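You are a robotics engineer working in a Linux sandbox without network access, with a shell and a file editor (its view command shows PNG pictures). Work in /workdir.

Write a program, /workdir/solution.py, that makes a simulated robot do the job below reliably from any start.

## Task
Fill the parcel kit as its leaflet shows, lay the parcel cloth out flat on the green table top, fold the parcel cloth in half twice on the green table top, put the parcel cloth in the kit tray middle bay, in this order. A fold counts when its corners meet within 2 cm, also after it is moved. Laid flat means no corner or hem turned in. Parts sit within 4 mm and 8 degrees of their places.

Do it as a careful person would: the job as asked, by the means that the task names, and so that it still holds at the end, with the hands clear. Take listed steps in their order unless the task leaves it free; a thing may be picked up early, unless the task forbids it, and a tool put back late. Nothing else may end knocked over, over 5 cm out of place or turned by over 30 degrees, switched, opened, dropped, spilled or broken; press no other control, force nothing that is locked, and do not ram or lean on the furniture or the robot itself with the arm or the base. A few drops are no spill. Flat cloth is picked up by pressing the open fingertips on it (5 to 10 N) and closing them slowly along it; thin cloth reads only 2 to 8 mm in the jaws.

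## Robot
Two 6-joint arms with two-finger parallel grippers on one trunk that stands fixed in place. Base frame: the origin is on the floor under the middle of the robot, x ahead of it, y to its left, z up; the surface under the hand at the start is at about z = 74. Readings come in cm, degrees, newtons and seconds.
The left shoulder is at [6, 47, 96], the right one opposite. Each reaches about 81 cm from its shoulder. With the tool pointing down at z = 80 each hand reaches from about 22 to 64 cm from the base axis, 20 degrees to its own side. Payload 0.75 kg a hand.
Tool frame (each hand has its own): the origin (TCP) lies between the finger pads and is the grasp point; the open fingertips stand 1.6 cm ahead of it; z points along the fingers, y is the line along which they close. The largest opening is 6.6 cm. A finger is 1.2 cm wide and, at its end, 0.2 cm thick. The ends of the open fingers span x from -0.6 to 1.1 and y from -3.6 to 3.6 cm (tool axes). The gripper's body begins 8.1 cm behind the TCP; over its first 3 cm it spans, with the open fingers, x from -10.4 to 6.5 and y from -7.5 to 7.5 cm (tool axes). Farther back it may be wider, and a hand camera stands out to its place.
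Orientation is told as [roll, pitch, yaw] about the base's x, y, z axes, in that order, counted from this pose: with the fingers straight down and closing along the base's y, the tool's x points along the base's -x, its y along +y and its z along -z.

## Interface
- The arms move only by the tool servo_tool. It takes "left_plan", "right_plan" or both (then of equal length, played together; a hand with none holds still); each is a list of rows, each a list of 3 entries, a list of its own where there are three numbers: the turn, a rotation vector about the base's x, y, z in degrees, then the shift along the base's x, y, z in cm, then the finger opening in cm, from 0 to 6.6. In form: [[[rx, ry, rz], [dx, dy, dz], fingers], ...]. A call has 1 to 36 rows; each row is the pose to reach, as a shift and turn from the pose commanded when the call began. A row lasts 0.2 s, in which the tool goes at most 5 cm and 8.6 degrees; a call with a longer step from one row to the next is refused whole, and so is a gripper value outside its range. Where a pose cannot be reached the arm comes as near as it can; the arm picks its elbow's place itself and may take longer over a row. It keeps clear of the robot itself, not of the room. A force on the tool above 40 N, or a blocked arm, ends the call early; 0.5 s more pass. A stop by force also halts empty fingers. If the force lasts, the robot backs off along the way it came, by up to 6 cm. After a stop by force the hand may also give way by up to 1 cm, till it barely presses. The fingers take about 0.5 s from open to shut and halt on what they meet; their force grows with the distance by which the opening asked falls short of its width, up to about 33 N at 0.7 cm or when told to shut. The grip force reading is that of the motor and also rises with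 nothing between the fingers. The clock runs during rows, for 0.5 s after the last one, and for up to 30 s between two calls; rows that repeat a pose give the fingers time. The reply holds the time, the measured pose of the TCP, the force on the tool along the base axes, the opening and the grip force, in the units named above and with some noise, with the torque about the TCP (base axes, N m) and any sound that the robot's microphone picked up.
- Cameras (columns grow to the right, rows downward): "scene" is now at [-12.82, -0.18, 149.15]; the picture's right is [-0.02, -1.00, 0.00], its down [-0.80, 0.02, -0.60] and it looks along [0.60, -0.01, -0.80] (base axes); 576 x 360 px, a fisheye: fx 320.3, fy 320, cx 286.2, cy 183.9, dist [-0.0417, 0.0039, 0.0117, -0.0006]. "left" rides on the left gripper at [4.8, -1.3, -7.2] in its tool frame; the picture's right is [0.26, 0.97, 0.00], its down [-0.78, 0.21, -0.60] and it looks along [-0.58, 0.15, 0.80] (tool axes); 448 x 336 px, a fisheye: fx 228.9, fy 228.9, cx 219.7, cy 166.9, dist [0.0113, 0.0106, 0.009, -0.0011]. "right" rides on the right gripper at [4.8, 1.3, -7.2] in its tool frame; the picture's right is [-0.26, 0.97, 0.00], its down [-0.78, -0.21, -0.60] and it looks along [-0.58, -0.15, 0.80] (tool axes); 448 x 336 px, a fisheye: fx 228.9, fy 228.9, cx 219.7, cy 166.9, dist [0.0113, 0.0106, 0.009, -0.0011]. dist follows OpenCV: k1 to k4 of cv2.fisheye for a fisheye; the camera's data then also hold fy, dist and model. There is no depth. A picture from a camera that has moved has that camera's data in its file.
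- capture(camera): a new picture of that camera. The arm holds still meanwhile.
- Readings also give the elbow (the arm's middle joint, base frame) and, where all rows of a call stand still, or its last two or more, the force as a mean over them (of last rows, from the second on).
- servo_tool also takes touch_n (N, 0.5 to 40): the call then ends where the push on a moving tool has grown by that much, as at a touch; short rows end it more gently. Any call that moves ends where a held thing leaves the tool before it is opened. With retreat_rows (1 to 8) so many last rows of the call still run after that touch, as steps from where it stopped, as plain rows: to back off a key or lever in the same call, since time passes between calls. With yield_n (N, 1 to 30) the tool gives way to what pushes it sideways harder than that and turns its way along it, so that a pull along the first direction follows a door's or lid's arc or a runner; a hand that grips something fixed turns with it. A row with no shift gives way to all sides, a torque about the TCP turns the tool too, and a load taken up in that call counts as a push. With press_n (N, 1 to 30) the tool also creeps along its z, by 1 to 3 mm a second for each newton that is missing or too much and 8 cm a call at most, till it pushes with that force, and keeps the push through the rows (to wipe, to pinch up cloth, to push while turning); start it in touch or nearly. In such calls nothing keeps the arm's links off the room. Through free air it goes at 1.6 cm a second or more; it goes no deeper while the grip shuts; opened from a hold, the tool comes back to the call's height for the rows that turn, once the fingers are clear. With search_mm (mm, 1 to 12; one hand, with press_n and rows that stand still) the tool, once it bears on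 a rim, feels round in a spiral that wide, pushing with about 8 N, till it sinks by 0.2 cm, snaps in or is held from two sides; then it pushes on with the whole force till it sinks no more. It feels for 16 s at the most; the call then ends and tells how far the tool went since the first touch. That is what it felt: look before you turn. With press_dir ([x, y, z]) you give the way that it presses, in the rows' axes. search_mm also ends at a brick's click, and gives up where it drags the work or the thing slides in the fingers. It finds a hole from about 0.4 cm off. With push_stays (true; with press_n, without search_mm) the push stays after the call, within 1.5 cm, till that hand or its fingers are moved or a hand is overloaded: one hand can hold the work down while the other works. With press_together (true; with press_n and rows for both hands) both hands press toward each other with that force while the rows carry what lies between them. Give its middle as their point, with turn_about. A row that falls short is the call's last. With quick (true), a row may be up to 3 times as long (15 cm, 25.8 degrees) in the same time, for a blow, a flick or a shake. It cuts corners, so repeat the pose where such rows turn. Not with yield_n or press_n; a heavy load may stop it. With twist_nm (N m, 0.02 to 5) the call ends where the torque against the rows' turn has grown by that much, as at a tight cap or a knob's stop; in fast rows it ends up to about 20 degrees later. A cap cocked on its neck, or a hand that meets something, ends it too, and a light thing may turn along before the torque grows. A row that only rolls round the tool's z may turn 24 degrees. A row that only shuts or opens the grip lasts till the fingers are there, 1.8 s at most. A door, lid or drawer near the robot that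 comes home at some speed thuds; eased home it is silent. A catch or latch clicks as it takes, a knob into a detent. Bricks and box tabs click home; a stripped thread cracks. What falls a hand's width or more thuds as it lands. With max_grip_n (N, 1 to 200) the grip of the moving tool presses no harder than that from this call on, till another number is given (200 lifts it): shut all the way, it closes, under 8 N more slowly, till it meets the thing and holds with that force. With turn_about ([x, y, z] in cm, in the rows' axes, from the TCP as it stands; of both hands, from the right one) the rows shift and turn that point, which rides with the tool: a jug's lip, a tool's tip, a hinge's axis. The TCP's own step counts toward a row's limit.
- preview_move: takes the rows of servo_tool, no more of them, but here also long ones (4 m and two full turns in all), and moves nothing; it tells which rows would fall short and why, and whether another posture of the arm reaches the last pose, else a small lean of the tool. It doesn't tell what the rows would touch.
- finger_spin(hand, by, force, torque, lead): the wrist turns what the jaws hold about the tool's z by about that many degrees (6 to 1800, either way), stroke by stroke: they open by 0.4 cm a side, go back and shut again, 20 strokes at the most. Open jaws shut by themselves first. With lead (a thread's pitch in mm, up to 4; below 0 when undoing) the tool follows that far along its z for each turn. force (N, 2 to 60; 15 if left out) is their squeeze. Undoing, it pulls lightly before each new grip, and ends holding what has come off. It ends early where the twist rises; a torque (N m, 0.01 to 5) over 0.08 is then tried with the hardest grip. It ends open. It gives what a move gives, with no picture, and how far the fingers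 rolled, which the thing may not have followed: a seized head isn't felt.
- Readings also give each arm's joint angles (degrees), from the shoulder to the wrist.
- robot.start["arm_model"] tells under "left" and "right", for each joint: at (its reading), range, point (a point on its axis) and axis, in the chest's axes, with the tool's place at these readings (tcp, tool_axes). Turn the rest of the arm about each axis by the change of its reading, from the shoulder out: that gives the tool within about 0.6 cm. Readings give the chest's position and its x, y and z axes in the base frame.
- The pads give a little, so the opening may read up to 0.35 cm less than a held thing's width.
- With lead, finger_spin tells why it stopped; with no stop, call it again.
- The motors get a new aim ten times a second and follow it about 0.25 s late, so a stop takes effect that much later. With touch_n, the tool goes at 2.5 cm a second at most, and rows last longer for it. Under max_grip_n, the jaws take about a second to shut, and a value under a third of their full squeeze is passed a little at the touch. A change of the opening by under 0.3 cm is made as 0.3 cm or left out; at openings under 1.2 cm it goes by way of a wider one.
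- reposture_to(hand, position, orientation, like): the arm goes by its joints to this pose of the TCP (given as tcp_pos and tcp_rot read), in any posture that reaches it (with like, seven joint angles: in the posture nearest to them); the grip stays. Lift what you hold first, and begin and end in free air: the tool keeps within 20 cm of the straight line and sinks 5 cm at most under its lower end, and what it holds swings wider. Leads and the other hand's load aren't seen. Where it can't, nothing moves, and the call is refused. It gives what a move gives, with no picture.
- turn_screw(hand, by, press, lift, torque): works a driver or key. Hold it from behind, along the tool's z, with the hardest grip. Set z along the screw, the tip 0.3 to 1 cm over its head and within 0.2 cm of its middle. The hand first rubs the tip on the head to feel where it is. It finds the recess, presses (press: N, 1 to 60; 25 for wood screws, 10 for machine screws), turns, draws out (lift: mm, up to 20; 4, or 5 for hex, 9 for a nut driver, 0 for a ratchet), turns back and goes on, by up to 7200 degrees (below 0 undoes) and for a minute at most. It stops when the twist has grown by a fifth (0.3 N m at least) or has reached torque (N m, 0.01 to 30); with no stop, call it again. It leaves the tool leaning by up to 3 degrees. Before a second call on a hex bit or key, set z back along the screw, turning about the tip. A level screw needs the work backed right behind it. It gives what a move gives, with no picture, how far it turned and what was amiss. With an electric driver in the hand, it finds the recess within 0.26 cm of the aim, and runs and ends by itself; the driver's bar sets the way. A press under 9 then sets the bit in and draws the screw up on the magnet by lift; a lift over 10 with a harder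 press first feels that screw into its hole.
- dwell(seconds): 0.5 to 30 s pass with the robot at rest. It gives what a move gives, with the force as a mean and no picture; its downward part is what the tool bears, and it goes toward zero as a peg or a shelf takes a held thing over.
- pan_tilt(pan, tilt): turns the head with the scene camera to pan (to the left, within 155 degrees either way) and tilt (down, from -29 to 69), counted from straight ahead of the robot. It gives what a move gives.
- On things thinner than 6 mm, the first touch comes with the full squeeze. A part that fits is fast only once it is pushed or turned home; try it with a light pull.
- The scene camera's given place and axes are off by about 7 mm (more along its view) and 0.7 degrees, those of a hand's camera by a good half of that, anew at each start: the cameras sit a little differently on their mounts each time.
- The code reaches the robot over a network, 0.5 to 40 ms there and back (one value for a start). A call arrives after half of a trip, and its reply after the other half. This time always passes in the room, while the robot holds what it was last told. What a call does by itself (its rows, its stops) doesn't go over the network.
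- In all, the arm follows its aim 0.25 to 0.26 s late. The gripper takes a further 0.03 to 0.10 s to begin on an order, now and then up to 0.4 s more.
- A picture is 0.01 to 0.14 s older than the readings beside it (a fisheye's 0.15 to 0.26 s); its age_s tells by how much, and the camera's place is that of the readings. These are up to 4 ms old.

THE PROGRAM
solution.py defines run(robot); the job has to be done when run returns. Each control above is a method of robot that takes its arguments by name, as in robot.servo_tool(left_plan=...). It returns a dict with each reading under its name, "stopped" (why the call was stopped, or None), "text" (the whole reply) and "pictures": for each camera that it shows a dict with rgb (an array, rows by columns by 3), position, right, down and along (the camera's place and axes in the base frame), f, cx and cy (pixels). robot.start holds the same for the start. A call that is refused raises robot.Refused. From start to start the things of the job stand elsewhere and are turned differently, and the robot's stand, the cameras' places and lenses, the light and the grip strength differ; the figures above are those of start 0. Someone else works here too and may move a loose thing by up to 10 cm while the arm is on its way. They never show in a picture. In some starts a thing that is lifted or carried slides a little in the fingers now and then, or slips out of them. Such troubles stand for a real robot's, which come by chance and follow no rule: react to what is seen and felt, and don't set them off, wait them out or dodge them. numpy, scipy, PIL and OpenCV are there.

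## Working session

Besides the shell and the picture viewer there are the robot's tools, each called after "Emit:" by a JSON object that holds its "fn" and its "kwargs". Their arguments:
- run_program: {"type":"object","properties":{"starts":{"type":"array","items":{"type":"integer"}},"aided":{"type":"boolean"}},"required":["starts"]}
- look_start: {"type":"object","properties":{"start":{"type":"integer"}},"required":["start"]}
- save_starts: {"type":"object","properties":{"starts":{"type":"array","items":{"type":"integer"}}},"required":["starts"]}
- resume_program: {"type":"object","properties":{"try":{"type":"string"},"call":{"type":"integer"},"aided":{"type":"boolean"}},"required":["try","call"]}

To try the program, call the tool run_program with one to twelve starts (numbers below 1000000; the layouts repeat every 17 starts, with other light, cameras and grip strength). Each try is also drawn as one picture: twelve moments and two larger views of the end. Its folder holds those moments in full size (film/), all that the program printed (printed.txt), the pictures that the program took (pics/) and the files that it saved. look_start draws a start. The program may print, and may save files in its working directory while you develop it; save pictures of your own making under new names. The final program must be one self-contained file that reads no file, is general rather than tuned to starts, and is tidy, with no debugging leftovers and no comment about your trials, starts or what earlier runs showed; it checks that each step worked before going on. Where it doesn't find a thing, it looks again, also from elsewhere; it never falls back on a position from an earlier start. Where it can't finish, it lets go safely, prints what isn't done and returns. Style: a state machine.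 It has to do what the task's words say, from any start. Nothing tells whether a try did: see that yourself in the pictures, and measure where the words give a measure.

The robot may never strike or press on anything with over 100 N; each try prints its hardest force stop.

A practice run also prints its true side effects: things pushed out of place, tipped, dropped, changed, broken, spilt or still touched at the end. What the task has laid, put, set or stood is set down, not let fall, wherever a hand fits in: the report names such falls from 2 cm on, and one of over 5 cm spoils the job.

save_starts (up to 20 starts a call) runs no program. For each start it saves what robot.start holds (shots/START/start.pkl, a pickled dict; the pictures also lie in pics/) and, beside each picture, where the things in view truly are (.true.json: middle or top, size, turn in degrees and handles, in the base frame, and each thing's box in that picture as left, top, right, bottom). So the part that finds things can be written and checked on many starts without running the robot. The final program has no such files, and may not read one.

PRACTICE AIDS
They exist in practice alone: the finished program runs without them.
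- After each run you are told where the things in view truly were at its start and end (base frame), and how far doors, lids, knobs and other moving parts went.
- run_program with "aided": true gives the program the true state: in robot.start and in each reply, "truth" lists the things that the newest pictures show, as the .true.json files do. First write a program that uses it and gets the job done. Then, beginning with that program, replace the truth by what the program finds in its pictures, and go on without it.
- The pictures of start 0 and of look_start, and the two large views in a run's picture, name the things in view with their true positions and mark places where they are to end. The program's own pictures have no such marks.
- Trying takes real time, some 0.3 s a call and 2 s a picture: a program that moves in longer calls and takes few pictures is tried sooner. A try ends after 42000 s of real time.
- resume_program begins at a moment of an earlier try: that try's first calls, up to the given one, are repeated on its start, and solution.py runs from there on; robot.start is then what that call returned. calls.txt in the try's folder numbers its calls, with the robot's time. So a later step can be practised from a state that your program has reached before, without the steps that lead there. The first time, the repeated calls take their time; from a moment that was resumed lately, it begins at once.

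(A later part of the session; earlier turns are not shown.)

Emit:
{"fn": "run_program", "kwargs": {"starts": [87,88,89,90,91,92,93,94,95,96,97,98], "aided": true}}

```text
start 87: the program ran to its end; ended at 796 s after 377 calls; force stops 1, the hardest at 40 N; side effects: pk cloth is still touched; picture: runs/022_start87/film.png
truly, at the start (base frame, cm): black foam block middle [32.3, 42.0, 76.0], turned 111.0 degrees; pink foam block middle [33.7, 26.3, 76.0], turned -101.0 degrees; thread reel middle [33.6, 12.0, 77.1], turned -100.0 degrees; gum bottle middle [25.6, -10.5, 77.9], turned -49.0 degrees; gum bottle middle [32.4, 3.3, 77.9], turned -4.0 degrees; thread reel middle [40.3, 15.9, 77.1], turned -24.0 degrees; candle middle [33.8, 18.0, 78.2], turned -54.0 degrees; wax stick middle [21.4, 7.4, 74.8], turned -69.0 degrees; parcel seal middle [32.8, -9.0, 78.2], turned -156.0 degrees; wax stick middle [27.4, 7.0, 74.8], turned -98.0 degrees; candle middle [40.1, -18.1, 78.2], turned -63.0 degrees; parcel cloth middle [47.6, -1.3, 75.6], its own corners [[36.9, 3.0, 74.1], [51.6, 6.9, 74.1], [60.7, -6.3, 74.1], [43.6, -14.5, 74.3]], 31% lying open; green table top top [47.0, -5.0, 74.0], turned -90.0 degrees; kit tray middle bay top [34.0, -38.0, 74.4], turned -90.0 degrees; kit tray middle [34.0, -38.0, 75.5], turned -90.0 degrees; parcel kit leaflet middle [61.5, 32.9, 87.3], turned -91.0 degrees
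truly, at the end (base frame, cm): black foam block middle [25.3, 84.1, 80.8], turned 149.0 degrees; pink foam block middle [24.1, 83.4, 84.8], turned -31.0 degrees; thread reel middle [29.0, 10.8, 75.7], turned 92.0 degrees; gum bottle middle [23.0, -91.7, 77.9], turned -164.0 degrees; gum bottle middle [29.9, 6.1, 75.6], turned 84.0 degrees; thread reel middle [25.4, 83.6, 89.9], turned 77.0 degrees; wax stick middle [18.0, 9.5, 74.8], turned -15.0 degrees; parcel seal middle [28.0, 3.2, 75.2], turned 67.0 degrees; wax stick middle [22.4, 82.5, 87.6], turned -90.0 degrees; candle middle [35.8, -98.5, 75.0], turned -12.0 degrees; parcel cloth middle [36.4, 13.0, 75.2], its own corners [[29.1, 32.9, 74.2], [27.7, 32.4, 74.2], [32.4, -7.5, 77.1], [30.6, -6.4, 75.8]], 45% lying open; kit tray middle bay top [34.0, -38.0, 74.4], turned -90.0 degrees; kit tray middle [34.0, -38.0, 75.5], turned -90.0 degrees; parcel kit leaflet middle [61.5, 32.9, 87.3], turned -91.0 degrees
the cloth is not flat yet: it measures 21.1 by 23.3 cm
the cloth is not flat yet: it measures 33.4 by 38.2 cm
the cloth is not flat yet: it measures 29.7 by 44.1 cm
the cloth is not flat yet: it measures 29.1 by 39.9 cm
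fold over: a pinch caught no cloth
fold over: a pinch caught no cloth

start 88: the program ran to its end; ended at 818 s after 372 calls; force stops 0; side effects: none; picture: runs/022_start88/film.png
truly, at the start (base frame, cm): black foam block middle [38.5, 30.0, 76.0], turned -82.0 degrees; pink foam block middle [33.2, 17.3, 76.0], turned -87.0 degrees; thread reel middle [36.3, 5.9, 77.1], turned 78.0 degrees; gum bottle middle [35.8, -22.2, 77.9], turned -14.0 degrees; gum bottle middle [25.3, -24.5, 77.9], turned 9.0 degrees; thread reel middle [50.0, 10.5, 77.1], turned -76.0 degrees; candle middle [24.9, 7.0, 78.2], turned -88.0 degrees; wax stick middle [20.5, -5.8, 74.8], turned -104.0 degrees; parcel seal middle [35.0, -13.2, 78.2], turned -97.0 degrees; wax stick middle [29.3, -1.7, 74.8], turned -125.0 degrees; candle middle [34.7, -28.9, 78.2], turned -58.0 degrees; parcel cloth middle [48.1, -9.7, 75.9], its own corners [[36.3, -4.2, 74.1], [50.5, -5.1, 74.1], [65.4, -6.2, 74.1], [46.7, -25.4, 74.1]], 35% lying open; green table top top [47.0, -15.0, 74.0], turned -90.0 degrees; kit tray middle bay top [34.0, -48.0, 74.4], turned -90.0 degrees; kit tray middle [34.0, -48.0, 75.5], turned -90.0 degrees; parcel kit leaflet middle [63.7, 20.5, 87.3], turned -90.0 degrees
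truly, at the end (base frame, cm): black foam block middle [24.6, 84.1, 80.6], turned -32.0 degrees; pink foam block middle [18.2, 87.2, 81.4], turned -117.0 degrees; thread reel middle [23.0, 84.9, 85.7], turned -157.0 degrees; gum bottle middle [22.2, -98.7, 75.6], turned 157.0 degrees; gum bottle middle [25.1, -91.2, 77.9], turned -141.0 degrees; thread reel middle [68.6, -24.5, 75.7], turned -48.0 degrees; candle middle [31.3, 80.5, 79.5], turned 73.0 degrees; wax stick middle [30.1, 76.4, 79.8], turned 163.0 degrees; parcel seal middle [27.5, -97.0, 75.2], turned -159.0 degrees; wax stick middle [22.6, 79.1, 83.4], turned 152.0 degrees; candle middle [34.7, -28.9, 78.2], turned -58.0 degrees; parcel cloth middle [34.8, -47.9, 75.0], its own corners [[44.0, -38.8, 74.5], [43.2, -40.6, 74.5], [43.4, -44.0, 76.2], [44.6, -39.8, 76.2]], 28% lying open; green table top top [47.0, -15.0, 74.0], turned -90.0 degrees; kit tray middle bay top [34.0, -48.0, 74.4], turned -90.0 degrees; kit tray middle [34.0, -48.0, 75.5], turned -90.0 degrees; folded orange t-shirt middle [30.1, 84.2, 77.5], turned -89.0 degrees
the cloth is not flat yet: it measures 28.0 by 21.9 cm
the cloth is not flat yet: it measures 26.8 by 37.8 cm
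the cloth is not flat yet: a side is not straight
the cloth is not flat yet: it measures 28.6 by 40.2 cm
the cloth is not flat yet: it measures 28.7 by 39.9 cm

start 89: the program ran to its end; ended at 611 s after 257 calls; force stops 0; side effects: pk gum0 on the floor; pk wax1 on the floor; pk candle1 on the floor; picture: runs/022_start89/film.png
truly, at the start (base frame, cm): black foam block middle [34.6, 28.5, 76.0], turned -29.0 degrees; pink foam block middle [44.1, 10.7, 76.0], turned 91.0 degrees; thread reel middle [36.7, -10.2, 77.1], turned -113.0 degrees; gum bottle middle [24.9, -26.0, 77.9], turned -90.0 degrees; gum bottle middle [37.6, -17.0, 77.9], turned 96.0 degrees; thread reel middle [46.1, -0.2, 77.1], turned 143.0 degrees; candle middle [31.5, 3.2, 78.2], turned -71.0 degrees; wax stick middle [28.0, -5.2, 74.8], turned -84.0 degrees; parcel seal middle [44.0, -33.3, 78.2], turned 18.0 degrees; wax stick middle [30.2, -17.0, 74.8], turned -86.0 degrees; candle middle [36.1, -27.7, 78.2], turned -84.0 degrees; parcel cloth middle [53.4, -18.7, 75.8], its own corners [[43.5, -16.7, 74.1], [53.2, -10.1, 74.1], [69.5, -18.0, 74.1], [50.0, -32.6, 74.2]], 32% lying open; green table top top [52.0, -20.0, 74.0], turned -90.0 degrees; kit tray middle bay top [39.0, -53.0, 74.4], turned -90.0 degrees; kit tray middle [39.0, -53.0, 75.5], turned -90.0 degrees; parcel kit leaflet middle [68.7, 14.4, 87.3], turned -92.0 degrees
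truly, at the end (base frame, cm): black foam block middle [26.4, 84.8, 80.8], turned -32.0 degrees; pink foam block middle [14.2, 93.7, 78.8], turned -96.0 degrees; thread reel middle [29.6, 101.2, 75.7], turned 19.0 degrees; gum bottle middle [37.2, -91.9, 1.7], turned 28.0 degrees; gum bottle middle [35.0, 83.1, 80.1], turned 155.0 degrees; thread reel middle [22.3, 87.5, 79.1], turned 134.0 degrees; candle middle [24.2, 80.1, 84.3], turned 73.0 degrees; wax stick middle [28.2, -3.9, 74.8], turned -42.0 degrees; parcel seal middle [44.0, -33.3, 78.2], turned 18.0 degrees; candle middle [20.7, -111.5, 1.0], turned 60.0 degrees; parcel cloth middle [38.9, -53.1, 75.0], its own corners [[47.0, -60.9, 74.5], [48.8, -59.2, 74.5], [50.5, -59.5, 74.6], [49.0, -60.4, 75.0]], 26% lying open; green table top top [52.0, -20.0, 74.0], turned -90.0 degrees; kit tray middle bay top [39.0, -53.0, 74.4], turned -90.0 degrees; kit tray middle [39.0, -53.0, 75.5], turned -90.0 degrees; foam corner middle [13.8, 76.8, 75.8], turned -88.0 degrees; folded orange t-shirt middle [35.1, 79.2, 77.5], turned -89.0 degrees
the cloth is not flat yet: it measures 24.1 by 21.4 cm
the cloth is not flat yet: it measures 25.9 by 39.0 cm

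start 90: the program ran to its end; ended at 671 s after 304 calls; force stops 0; side effects: none; picture: runs/022_start90/film.png
truly, at the start (base frame, cm): black foam block middle [33.0, 23.9, 76.0], turned -80.0 degrees; pink foam block middle [32.8, 12.7, 76.0], turned -84.0 degrees; thread reel middle [30.7, 2.5, 77.1], turned 83.0 degrees; gum bottle middle [22.6, -16.5, 77.9], turned -58.0 degrees; gum bottle middle [24.3, -25.6, 77.9], turned 27.0 degrees; thread reel middle [37.9, 34.9, 77.1], turned 47.0 degrees; candle middle [27.1, -5.0, 78.2], turned -80.0 degrees; wax stick middle [20.2, -2.3, 74.8], turned -81.0 degrees; parcel seal middle [38.4, -29.4, 78.2], turned 10.0 degrees; wax stick middle [32.7, -18.0, 74.8], turned -103.0 degrees; candle middle [28.3, -17.1, 78.2], turned -99.0 degrees; parcel cloth middle [46.9, -6.4, 76.0], its own corners [[37.2, -3.4, 74.1], [48.6, 1.3, 75.8], [61.5, -9.3, 74.1], [43.2, -18.3, 74.1]], 27% lying open; green table top top [47.0, -15.0, 74.0], turned -90.0 degrees; kit tray middle bay top [34.0, -48.0, 74.4], turned -90.0 degrees; kit tray middle [34.0, -48.0, 75.5], turned -90.0 degrees; parcel kit leaflet middle [59.1, 18.5, 87.3], turned -94.0 degrees
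truly, at the end (base frame, cm): black foam block middle [25.5, 84.1, 80.6], turned -32.0 degrees; pink foam block middle [30.6, 81.4, 81.3], turned -91.0 degrees; thread reel middle [40.2, 74.2, 77.8], turned -124.0 degrees; gum bottle middle [31.7, -94.0, 75.6], turned -104.0 degrees; gum bottle middle [24.4, -91.9, 77.9], turned -48.0 degrees; thread reel middle [42.4, 36.8, 77.1], turned 54.0 degrees; candle middle [20.8, 77.3, 82.5], turned -112.0 degrees; wax stick middle [16.9, -2.1, 74.8], turned -177.0 degrees; parcel seal middle [38.4, -29.4, 78.2], turned 10.0 degrees; wax stick middle [25.3, 84.0, 83.4], turned -7.0 degrees; candle middle [26.5, -99.1, 75.0], turned -165.0 degrees; parcel cloth middle [41.0, 10.9, 74.7], its own corners [[26.5, 28.1, 74.1], [47.5, 28.2, 74.1], [39.0, -4.8, 74.6], [38.1, -4.3, 76.8]], 55% lying open; green table top top [47.0, -15.0, 74.0], turned -90.0 degrees; kit tray middle bay top [34.0, -48.0, 74.4], turned -90.0 degrees; kit tray middle [34.0, -48.0, 75.5], turned -90.0 degrees; parcel kit leaflet middle [61.4, 19.3, 87.3], turned -95.0 degrees
wake: a move was stopped: the arm fell short
the cloth is not flat yet: it measures 25.8 by 18.1 cm
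the cloth is not flat yet: it measures 26.9 by 40.8 cm
the cloth is not flat yet: it measures 27.1 by 44.8 cm
the cloth is not flat yet: it measures 29.3 by 46.3 cm
the hands do not reach the end of the folded cloth
the cloth is not flat yet: it measures 29.5 by 48.1 cm
the cloth is not flat yet: it measures 24.0 by 45.9 cm
the cloth is not flat yet: it measures 24.2 by 37.6 cm

start 91: the program ran to its end; ended at 570 s after 240 calls; force stops 1, the hardest at 40 N; side effects: sb corner0 tipped; sb corner0 on the floor; pk candle1 on the floor; sb corner0 was pushed out of place; picture: runs/022_start91/film.png
truly, at the start (base frame, cm): black foam block middle [35.0, 28.9, 76.0], turned -90.0 degrees; pink foam block middle [36.2, 20.6, 76.0], turned -90.0 degrees; thread reel middle [30.2, 9.5, 77.1], turned 5.0 degrees; gum bottle middle [37.3, -2.6, 77.9], turned -96.0 degrees; gum bottle middle [34.2, -12.4, 77.9], turned -114.0 degrees; thread reel middle [43.5, 13.3, 77.1], turned 149.0 degrees; candle middle [40.0, 5.7, 78.2], turned -70.0 degrees; wax stick middle [26.4, -4.1, 74.8], turned -55.0 degrees; parcel seal middle [25.0, -13.8, 78.2], turned -7.0 degrees; wax stick middle [32.9, -0.4, 74.8], turned -92.0 degrees; candle middle [41.2, -16.3, 78.2], turned -77.0 degrees; parcel cloth middle [49.4, -9.0, 75.7], its own corners [[41.0, -3.5, 74.1], [54.0, -3.9, 74.2], [65.0, -10.4, 74.1], [43.3, -20.0, 74.1]], 30% lying open; green table top top [52.0, -10.0, 74.0], turned -90.0 degrees; kit tray middle bay top [39.0, -43.0, 74.4], turned -90.0 degrees; kit tray middle [39.0, -43.0, 75.5], turned -90.0 degrees
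truly, at the end (base frame, cm): black foam block middle [43.0, 33.5, 76.0], turned -101.0 degrees; pink foam block middle [25.5, 84.6, 80.7], turned -32.0 degrees; thread reel middle [8.8, 92.8, 75.7], turned -54.0 degrees; gum bottle middle [11.4, 87.4, 75.6], turned 74.0 degrees; gum bottle middle [24.3, -91.6, 77.9], turned 125.0 degrees; thread reel middle [14.5, 77.2, 75.7], turned -82.0 degrees; candle middle [30.8, 82.0, 81.5], turned 75.0 degrees; wax stick middle [30.3, -105.4, 74.8], turned 109.0 degrees; parcel seal middle [26.9, -21.7, 75.2], turned -19.0 degrees; wax stick middle [26.7, 84.9, 83.5], turned -145.0 degrees; parcel cloth middle [42.9, 11.1, 75.0], its own corners [[27.8, 1.5, 74.1], [52.3, -2.0, 74.1], [34.0, 18.9, 74.6], [32.2, 13.4, 74.6]], 42% lying open; green table top top [52.0, -10.0, 74.0], turned -90.0 degrees; kit tray middle bay top [39.0, -43.0, 74.4], turned -90.0 degrees; kit tray middle [39.0, -43.0, 75.5], turned -90.0 degrees; parcel kit leaflet middle [71.0, 25.0, 87.3], turned -91.0 degrees
the cloth is not flat yet: it measures 26.2 by 18.7 cm
the cloth is not flat yet: it measures 29.1 by 48.3 cm
the cloth is not flat yet: it measures 32.1 by 49.3 cm
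the cloth is not flat yet: it measures 29.1 by 32.6 cm
the cloth is not flat yet: it measures 28.5 by 51.7 cm
spread: the cloth has left the fingers
the cloth is not flat yet: it measures 27.1 by 15.9 cm
the cloth is not flat yet: it measures 25.9 by 22.1 cm

start 92: the program ran to its end; ended at 546 s after 237 calls; force stops 0; side effects: pk gum1 on the floor; pk candle1 on the floor; picture: runs/022_start92/film.png
truly, at the start (base frame, cm): black foam block middle [29.1, 43.4, 76.0], turned -23.0 degrees; pink foam block middle [34.2, 25.1, 76.0], turned -90.0 degrees; thread reel middle [40.8, 12.4, 77.1], turned 98.0 degrees; gum bottle middle [24.6, -5.7, 77.9], turned -103.0 degrees; gum bottle middle [32.5, 9.8, 77.9], turned 120.0 degrees; thread reel middle [59.7, 11.6, 77.1], turned 127.0 degrees; candle middle [33.5, 19.4, 78.2], turned -105.0 degrees; wax stick middle [33.8, -7.0, 74.8], turned -110.0 degrees; parcel seal middle [28.1, -11.7, 78.2], turned -44.0 degrees; wax stick middle [26.3, 6.8, 74.8], turned -66.0 degrees; candle middle [37.6, -15.5, 78.2], turned -77.0 degrees; parcel cloth middle [48.6, -4.1, 75.6], its own corners [[37.7, 1.0, 74.1], [50.1, 1.9, 74.4], [61.8, -9.3, 74.1], [43.9, -18.6, 74.1]], 32% lying open; kit tray middle bay top [34.0, -38.0, 74.4], turned -90.0 degrees; kit tray middle [34.0, -38.0, 75.5], turned -90.0 degrees
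truly, at the end (base frame, cm): black foam block middle [28.2, 72.0, 76.9], turned -79.0 degrees; pink foam block middle [18.5, 83.8, 81.4], turned 89.0 degrees; thread reel middle [27.5, 91.3, 80.2], turned 153.0 degrees; gum bottle middle [29.0, -86.6, 75.6], turned 162.0 degrees; thread reel middle [24.7, 85.5, 81.9], turned 153.0 degrees; candle middle [28.7, 75.9, 75.0], turned 52.0 degrees; wax stick middle [28.0, 82.7, 79.6], turned 148.0 degrees; parcel seal middle [33.2, -91.9, 75.2], turned 91.0 degrees; wax stick middle [23.2, 82.0, 79.6], turned -90.0 degrees; parcel cloth middle [35.1, -38.4, 75.0], its own corners [[46.4, -31.4, 75.9], [46.4, -31.7, 74.5], [32.0, -40.8, 75.2], [45.6, -31.5, 75.5]], 26% lying open; green table top top [47.0, -5.0, 74.0], turned -90.0 degrees; kit tray middle bay top [34.0, -38.0, 74.4], turned -90.0 degrees; kit tray middle [34.0, -38.0, 75.5], turned -90.0 degrees
the cloth is not flat yet: it measures 27.0 by 20.7 cm
the cloth is not flat yet: it measures 26.4 by 38.6 cm

start 93: the program ran to its end; ended at 779 s after 372 calls; force stops 0; side effects: sb corner0 tipped; sb corner0 on the floor; pk candle1 on the floor; sb corner0 was pushed out of place; picture: runs/022_start93/film.png
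truly, at the start (base frame, cm): black foam block middle [35.0, 38.0, 76.0], turned 32.0 degrees; pink foam block middle [38.5, 21.0, 76.0], turned -90.0 degrees; thread reel middle [27.2, 12.9, 77.1], turned 141.0 degrees; gum bottle middle [38.2, -13.3, 77.9], turned 168.0 degrees; gum bottle middle [37.3, -5.2, 77.9], turned 167.0 degrees; thread reel middle [35.9, 1.5, 77.1], turned 98.0 degrees; candle middle [45.5, 5.7, 78.2], turned -79.0 degrees; wax stick middle [30.3, -12.7, 74.8], turned -109.0 degrees; parcel seal middle [55.1, -20.5, 78.2], turned -175.0 degrees; wax stick middle [29.9, 2.7, 74.8], turned -86.0 degrees; candle middle [40.1, -20.9, 78.2], turned -104.0 degrees; parcel cloth middle [52.0, -4.3, 75.8], its own corners [[41.2, 0.7, 74.1], [51.9, 5.8, 74.3], [65.0, -7.2, 74.1], [47.4, -17.0, 74.1]], 34% lying open; green table top top [52.0, -10.0, 74.0], turned -90.0 degrees; kit tray middle bay top [39.0, -43.0, 74.4], turned -90.0 degrees; kit tray middle [39.0, -43.0, 75.5], turned -90.0 degrees
truly, at the end (base frame, cm): black foam block middle [22.3, 85.5, 80.8], turned 145.0 degrees; pink foam block middle [13.9, 88.0, 78.9], turned 145.0 degrees; thread reel middle [15.4, 90.4, 75.7], turned -128.0 degrees; gum bottle middle [32.0, -92.0, 75.6], turned 84.0 degrees; gum bottle middle [29.2, 80.3, 80.0], turned -137.0 degrees; thread reel middle [28.5, 78.7, 76.5], turned -78.0 degrees; candle middle [31.8, 86.1, 79.6], turned 63.0 degrees; wax stick middle [25.9, -16.3, 74.8], turned 55.0 degrees; parcel seal middle [23.8, -105.9, 75.2], turned -125.0 degrees; wax stick middle [8.4, 92.8, 74.8], turned 118.0 degrees; candle middle [32.0, -74.1, 1.0], turned 26.0 degrees; parcel cloth middle [40.2, -43.0, 75.0], its own corners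 [[36.6, -43.5, 75.1], [49.4, -37.3, 76.6], [50.0, -34.9, 74.5], [49.9, -36.7, 74.5]], 26% lying open; green table top top [52.0, -10.0, 74.0], turned -90.0 degrees; kit tray middle bay top [39.0, -43.0, 74.4], turned -90.0 degrees; kit tray middle [39.0, -43.0, 75.5], turned -90.0 degrees; folded orange t-shirt middle [35.0, 89.4, 77.5], turned -91.0 degrees
the cloth is not flat yet: it measures 26.2 by 23.3 cm
the cloth is not flat yet: it measures 31.9 by 42.9 cm
the cloth is not flat yet: it measures 24.9 by 46.0 cm
the cloth is not flat yet: it measures 32.1 by 41.1 cm
the cloth is not flat yet: a side is not straight

start 94: the program ran to its end; ended at 623 s after 282 calls; force stops 0; side effects: sb corner3 tipped; pk pink on the floor; sb corner3 was pushed out of place; picture: runs/022_start94/film.png
truly, at the start (base frame, cm): black foam block middle [39.8, 39.0, 76.0], turned -128.0 degrees; pink foam block middle [40.4, 19.7, 76.0], turned -96.0 degrees; thread reel middle [48.9, 9.9, 77.1], turned 78.0 degrees; gum bottle middle [37.4, -6.2, 77.9], turned 77.0 degrees; gum bottle middle [50.2, -22.4, 77.9], turned 64.0 degrees; thread reel middle [41.6, 9.4, 77.1], turned 179.0 degrees; candle middle [25.7, 10.6, 78.2], turned -56.0 degrees; wax stick middle [25.2, -4.3, 74.8], turned -90.0 degrees; parcel seal middle [40.7, -17.0, 78.2], turned -89.0 degrees; wax stick middle [32.6, 2.6, 74.8], turned -96.0 degrees; candle middle [41.1, -24.7, 78.2], turned -102.0 degrees; parcel cloth middle [48.9, -4.5, 75.9], its own corners [[39.8, -1.4, 74.1], [52.1, 0.6, 74.1], [63.4, -6.4, 74.1], [46.3, -16.3, 74.1]], 28% lying open; green table top top [52.0, -10.0, 74.0], turned -90.0 degrees; kit tray middle bay top [39.0, -43.0, 74.4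], turned -90.0 degrees; kit tray middle [39.0, -43.0, 75.5], turned -90.0 degrees
truly, at the end (base frame, cm): black foam block middle [25.3, 84.5, 80.7], turned -34.0 degrees; thread reel middle [15.7, 82.7, 75.7], turned 141.0 degrees; gum bottle middle [22.1, 91.3, 78.8], turned 179.0 degrees; gum bottle middle [24.2, -91.7, 77.9], turned -26.0 degrees; thread reel middle [24.0, 78.7, 84.5], turned 148.0 degrees; wax stick middle [23.9, -88.9, 74.8], turned 155.0 degrees; parcel seal middle [19.6, -97.9, 75.2], turned 103.0 degrees; wax stick middle [27.9, 87.2, 82.9], turned -77.0 degrees; candle middle [27.8, -98.0, 75.0], turned -151.0 degrees; parcel cloth middle [39.7, -42.5, 75.1], its own corners [[51.0, -48.4, 74.5], [49.9, -47.1, 74.7], [49.7, -48.6, 76.3], [48.7, -48.9, 75.9]], 25% lying open; green table top top [52.0, -10.0, 74.0], turned -90.0 degrees; kit tray middle bay top [39.0, -43.0, 74.4], turned -90.0 degrees; kit tray middle [39.0, -43.0, 75.5], turned -90.0 degrees; foam corner middle [13.1, 87.5, 75.8], turned -107.0 degrees; folded orange t-shirt middle [35.1, 89.2, 77.5], turned -90.0 degrees; folded orange t-shirt middle [34.7, 88.8, 75.4], turned -91.0 degrees
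the cloth is not flat yet: it measures 25.8 by 17.9 cm
the cloth is not flat yet: it measures 26.7 by 38.0 cm
the cloth is not flat yet: it measures 28.4 by 38.2 cm

start 95: the program ran to its end; ended at 590 s after 280 calls; force stops 1, the hardest at 40 N; side effects: none; picture: runs/022_start95/film.png
truly, at the start (base frame, cm): black foam block middle [36.9, 42.2, 76.0], turned -90.0 degrees; pink foam block middle [40.4, 28.0, 76.0], turned -75.0 degrees; thread reel middle [33.0, 11.0, 77.1], turned -89.0 degrees; gum bottle middle [22.5, -8.9, 77.9], turned -84.0 degrees; gum bottle middle [34.9, -7.2, 77.9], turned -25.0 degrees; thread reel middle [39.2, 11.1, 77.1], turned -3.0 degrees; candle middle [28.4, 18.7, 78.2], turned -121.0 degrees; wax stick middle [20.1, 1.2, 74.8], turned -77.0 degrees; parcel seal middle [37.1, -13.6, 78.2], turned -10.0 degrees; wax stick middle [26.3, 2.9, 74.8], turned -93.0 degrees; candle middle [30.5, -17.2, 78.2], turned -72.0 degrees; parcel cloth middle [46.1, -1.8, 75.7], its own corners [[36.4, 4.2, 74.1], [49.3, 4.1, 74.1], [62.0, -5.9, 74.1], [39.8, -15.1, 74.1]], 34% lying open; green table top top [47.0, -5.0, 74.0], turned -90.0 degrees; kit tray middle bay top [34.0, -38.0, 74.4], turned -90.0 degrees; kit tray middle [34.0, -38.0, 75.5], turned -90.0 degrees
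truly, at the end (base frame, cm): black foam block middle [39.4, 48.6, 76.0], turned -93.0 degrees; pink foam block middle [16.9, 89.2, 80.8], turned 144.0 degrees; thread reel middle [30.2, 87.3, 80.2], turned 171.0 degrees; gum bottle middle [29.8, -97.4, 75.6], turned -134.0 degrees; gum bottle middle [26.4, 86.1, 80.1], turned 163.0 degrees; thread reel middle [23.0, 89.0, 80.3], turned -42.0 degrees; wax stick middle [19.4, 1.3, 74.8], turned -176.0 degrees; parcel seal middle [25.0, -92.0, 78.2], turned -145.0 degrees; wax stick middle [20.0, 72.5, 74.8], turned 71.0 degrees; candle middle [30.5, -17.2, 78.2], turned -72.0 degrees; parcel cloth middle [34.2, -38.6, 74.9], its own corners [[40.8, -34.7, 74.7], [40.2, -32.6, 75.2], [46.4, -28.7, 75.3], [44.2, -40.7, 74.5]], 32% lying open; green table top top [47.0, -5.0, 74.0], turned -90.0 degrees; kit tray middle bay top [34.0, -38.0, 74.4], turned -90.0 degrees; kit tray middle [34.0, -38.0, 75.5], turned -90.0 degrees
the cloth is not flat yet: it measures 24.0 by 23.7 cm
the cloth is not flat yet: it measures 27.9 by 36.9 cm
the cloth is not flat yet: it measures 29.2 by 39.8 cm
the cloth is not flat yet: it measures 32.0 by 41.3 cm

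start 96: the program ran to its end; ended at 590 s after 285 calls; force stops 0; side effects: pk seal on the floor; picture: runs/022_start96/film.png
truly, at the start (base frame, cm): black foam block middle [33.5, 30.0, 76.0], turned -90.0 degrees; pink foam block middle [36.2, 21.1, 76.0], turned 98.0 degrees; thread reel middle [32.5, 5.2, 77.1], turned -93.0 degrees; gum bottle middle [29.4, -13.0, 77.9], turned -72.0 degrees; gum bottle middle [45.1, 9.7, 77.9], turned -1.0 degrees; thread reel middle [24.0, 37.1, 77.1], turned -99.0 degrees; candle middle [27.5, 9.8, 78.2], turned -103.0 degrees; wax stick middle [21.8, 3.1, 74.8], turned -106.0 degrees; parcel seal middle [41.5, -20.5, 78.2], turned -51.0 degrees; wax stick middle [27.5, -4.1, 74.8], turned -104.0 degrees; candle middle [37.5, -10.3, 78.2], turned -121.0 degrees; parcel cloth middle [46.1, -7.1, 75.7], its own corners [[36.6, -1.2, 74.1], [50.0, -3.1, 74.1], [62.5, -6.7, 74.1], [42.9, -20.1, 74.1]], 31% lying open; green table top top [47.0, -10.0, 74.0], turned -90.0 degrees; kit tray middle bay top [34.0, -43.0, 74.4], turned -90.0 degrees; kit tray middle [34.0, -43.0, 75.5], turned -90.0 degrees; parcel kit leaflet middle [62.6, 28.1, 87.3], turned -96.0 degrees
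truly, at the end (base frame, cm): black foam block middle [20.9, 86.5, 81.3], turned 21.0 degrees; pink foam block middle [21.4, 86.5, 85.9], turned 150.0 degrees; thread reel middle [15.0, 65.4, 75.7], turned -28.0 degrees; gum bottle middle [9.5, -91.2, 75.6], turned 20.0 degrees; gum bottle middle [28.8, 80.0, 80.1], turned 17.0 degrees; thread reel middle [22.1, 80.0, 80.2], turned -11.0 degrees; wax stick middle [27.5, 90.9, 79.4], turned -139.0 degrees; wax stick middle [27.8, 86.6, 79.4], turned 135.0 degrees; candle middle [25.7, -91.9, 78.2], turned 118.0 degrees; parcel cloth middle [36.7, -43.5, 75.7], its own corners [[26.9, -52.4, 74.6], [47.7, -52.2, 76.8], [49.8, -52.3, 76.0], [25.7, -51.6, 74.5]], 31% lying open; green table top top [47.0, -10.0, 74.0], turned -90.0 degrees; kit tray middle bay top [34.0, -43.0, 74.4], turned -90.0 degrees; kit tray middle [34.0, -43.0, 75.5], turned -90.0 degrees; folded orange t-shirt middle [30.1, 89.2, 77.5], turned -89.0 degrees; folded orange t-shirt middle [29.7, 88.8, 75.4], turned -91.0 degrees; shirt box middle [29.5, 89.0, 76.4], turned -90.0 degrees
the cloth is not flat yet: it measures 26.4 by 18.4 cm
the cloth is not flat yet: it measures 27.7 by 37.5 cm
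the cloth is not flat yet: a corner is turned in

start 97: the program ran to its end; ended at 769 s after 339 calls; force stops 0; side effects: none; picture: runs/022_start97/film.png
truly, at the start (base frame, cm): black foam block middle [45.0, 39.2, 76.0], turned -116.0 degrees; pink foam block middle [42.1, 23.9, 76.0], turned 91.0 degrees; thread reel middle [30.2, 8.1, 77.1], turned 162.0 degrees; gum bottle middle [25.1, -11.0, 77.9], turned -71.0 degrees; gum bottle middle [31.2, 15.9, 77.9], turned 106.0 degrees; thread reel middle [48.7, 12.6, 77.1], turned -43.0 degrees; candle middle [40.6, 12.1, 78.2], turned -106.0 degrees; wax stick middle [37.6, 1.9, 74.8], turned -92.0 degrees; parcel seal middle [50.5, -19.6, 78.2], turned -143.0 degrees; wax stick middle [33.3, -5.6, 74.8], turned -87.0 degrees; candle middle [38.4, -19.1, 78.2], turned -88.0 degrees; parcel cloth middle [54.6, -5.9, 75.7], its own corners [[46.3, 1.2, 74.1], [58.4, -0.5, 74.1], [68.8, -11.8, 74.1], [47.3, -19.0, 74.1]], 33% lying open; green table top top [52.0, -10.0, 74.0], turned -90.0 degrees; kit tray middle bay top [39.0, -43.0, 74.4], turned -90.0 degrees; kit tray middle [39.0, -43.0, 75.5], turned -90.0 degrees; parcel kit leaflet middle [69.0, 31.0, 87.3], turned -91.0 degrees
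truly, at the end (base frame, cm): black foam block middle [23.8, 84.0, 80.7], turned -30.0 degrees; pink foam block middle [30.1, 80.2, 81.3], turned 90.0 degrees; thread reel middle [36.2, 80.9, 80.2], turned -29.0 degrees; gum bottle middle [18.7, -89.1, 75.6], turned 79.0 degrees; gum bottle middle [14.9, 85.3, 75.6], turned -66.0 degrees; thread reel middle [20.5, 78.8, 84.5], turned -33.0 degrees; candle middle [27.9, 86.2, 83.9], turned -120.0 degrees; wax stick middle [23.9, 83.6, 83.5], turned 51.0 degrees; parcel seal middle [18.0, -99.3, 75.2], turned 17.0 degrees; wax stick middle [26.7, -93.3, 74.8], turned 162.0 degrees; candle middle [23.4, -115.0, 75.0], turned -85.0 degrees; parcel cloth middle [64.3, -43.3, 74.7], its own corners [[54.6, -50.5, 74.2], [65.9, -52.6, 75.0], [59.7, -54.5, 74.1], [57.1, -52.2, 74.1]], 28% lying open; green table top top [52.0, -10.0, 74.0], turned -90.0 degrees; kit tray middle bay top [39.0, -43.0, 74.4], turned -90.0 degrees; parcel tag box middle [74.0, -65.0, 76.5], turned -87.0 degrees; kit tray middle [39.0, -43.0, 75.5], turned -90.0 degrees
the cloth is not flat yet: it measures 23.3 by 24.4 cm
the cloth is not flat yet: it measures 27.1 by 39.1 cm
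the cloth is not flat yet: it measures 29.0 by 40.1 cm
the cloth is not flat yet: a corner is turned in
the cloth is not flat yet: a side is not straight
the cloth is not flat yet: a side is not straight
the cloth is not flat yet: a corner is turned in

start 98: the program ran to its end; ended at 639 s after 264 calls; force stops 0; side effects: pk seal on the floor; pk candle1 on the floor; picture: runs/022_start98/film.png
truly, at the start (base frame, cm): black foam block middle [35.4, 33.7, 76.0], turned -70.0 degrees; pink foam block middle [34.2, 15.3, 76.0], turned -90.0 degrees; thread reel middle [23.3, 3.3, 77.1], turned -104.0 degrees; gum bottle middle [21.7, -17.8, 77.9], turned -96.0 degrees; gum bottle middle [31.2, -15.9, 77.9], turned -68.0 degrees; thread reel middle [40.5, 2.3, 77.1], turned 10.0 degrees; candle middle [27.2, 9.4, 78.2], turned -64.0 degrees; wax stick middle [24.2, -9.3, 74.8], turned -98.0 degrees; parcel seal middle [47.2, -26.3, 78.2], turned -16.0 degrees; wax stick middle [28.6, -3.6, 74.8], turned -95.0 degrees; candle middle [30.4, -28.2, 78.2], turned -122.0 degrees; parcel cloth middle [49.3, -12.6, 75.8], its own corners [[40.0, -7.3, 74.1], [52.5, -7.7, 74.1], [62.2, -18.0, 74.1], [47.2, -25.0, 74.1]], 32% lying open; green table top top [47.0, -15.0, 74.0], turned -90.0 degrees; kit tray middle bay top [34.0, -48.0, 74.4], turned -90.0 degrees; kit tray middle [34.0, -48.0, 75.5], turned -90.0 degrees
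truly, at the end (base frame, cm): black foam block middle [26.1, 84.7, 80.7], turned -31.0 degrees; pink foam block middle [15.3, 91.5, 81.4], turned -174.0 degrees; thread reel middle [17.1, 85.4, 79.2], turned -179.0 degrees; gum bottle middle [25.9, -98.9, 75.6], turned -164.0 degrees; gum bottle middle [22.3, 86.8, 81.7], turned -30.0 degrees; thread reel middle [20.4, 90.3, 81.7], turned -52.0 degrees; candle middle [16.6, 83.6, 75.4], turned 0.0 degrees; wax stick middle [21.5, 86.0, 79.4], turned -26.0 degrees; wax stick middle [33.1, 80.7, 79.4], turned -54.0 degrees; parcel cloth middle [34.5, 9.1, 74.4], its own corners [[20.2, 28.6, 75.2], [47.7, 28.7, 75.6], [48.2, -10.2, 74.1], [21.6, -12.2, 74.7]], 89% lying open; green table top top [47.0, -15.0, 74.0], turned -90.0 degrees; kit tray middle bay top [34.0, -48.0, 74.4], turned -90.0 degrees; parcel kit leaflet middle [62.7, 26.8, 87.3], turned -91.0 degrees; kit tray middle [34.0, -48.0, 75.5], turned -90.0 degrees; collar clip box middle [69.0, 70.0, 76.5], turned -86.0 degrees
the cloth is not flat yet: it measures 17.4 by 26.5 cm
the cloth is not flat yet: it measures 27.2 by 33.2 cm
the cloth is not flat yet: it measures 33.6 by 28.6 cm
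the cloth is not flat yet: it measures 29.3 by 38.0 cm
the cloth is not flat yet: it measures 28.5 by 40.4 cm
the cloth is not flat yet: it measures 26.2 by 41.0 cm
the cloth is not flat yet: it measures 27.0 by 41.1 cm
```

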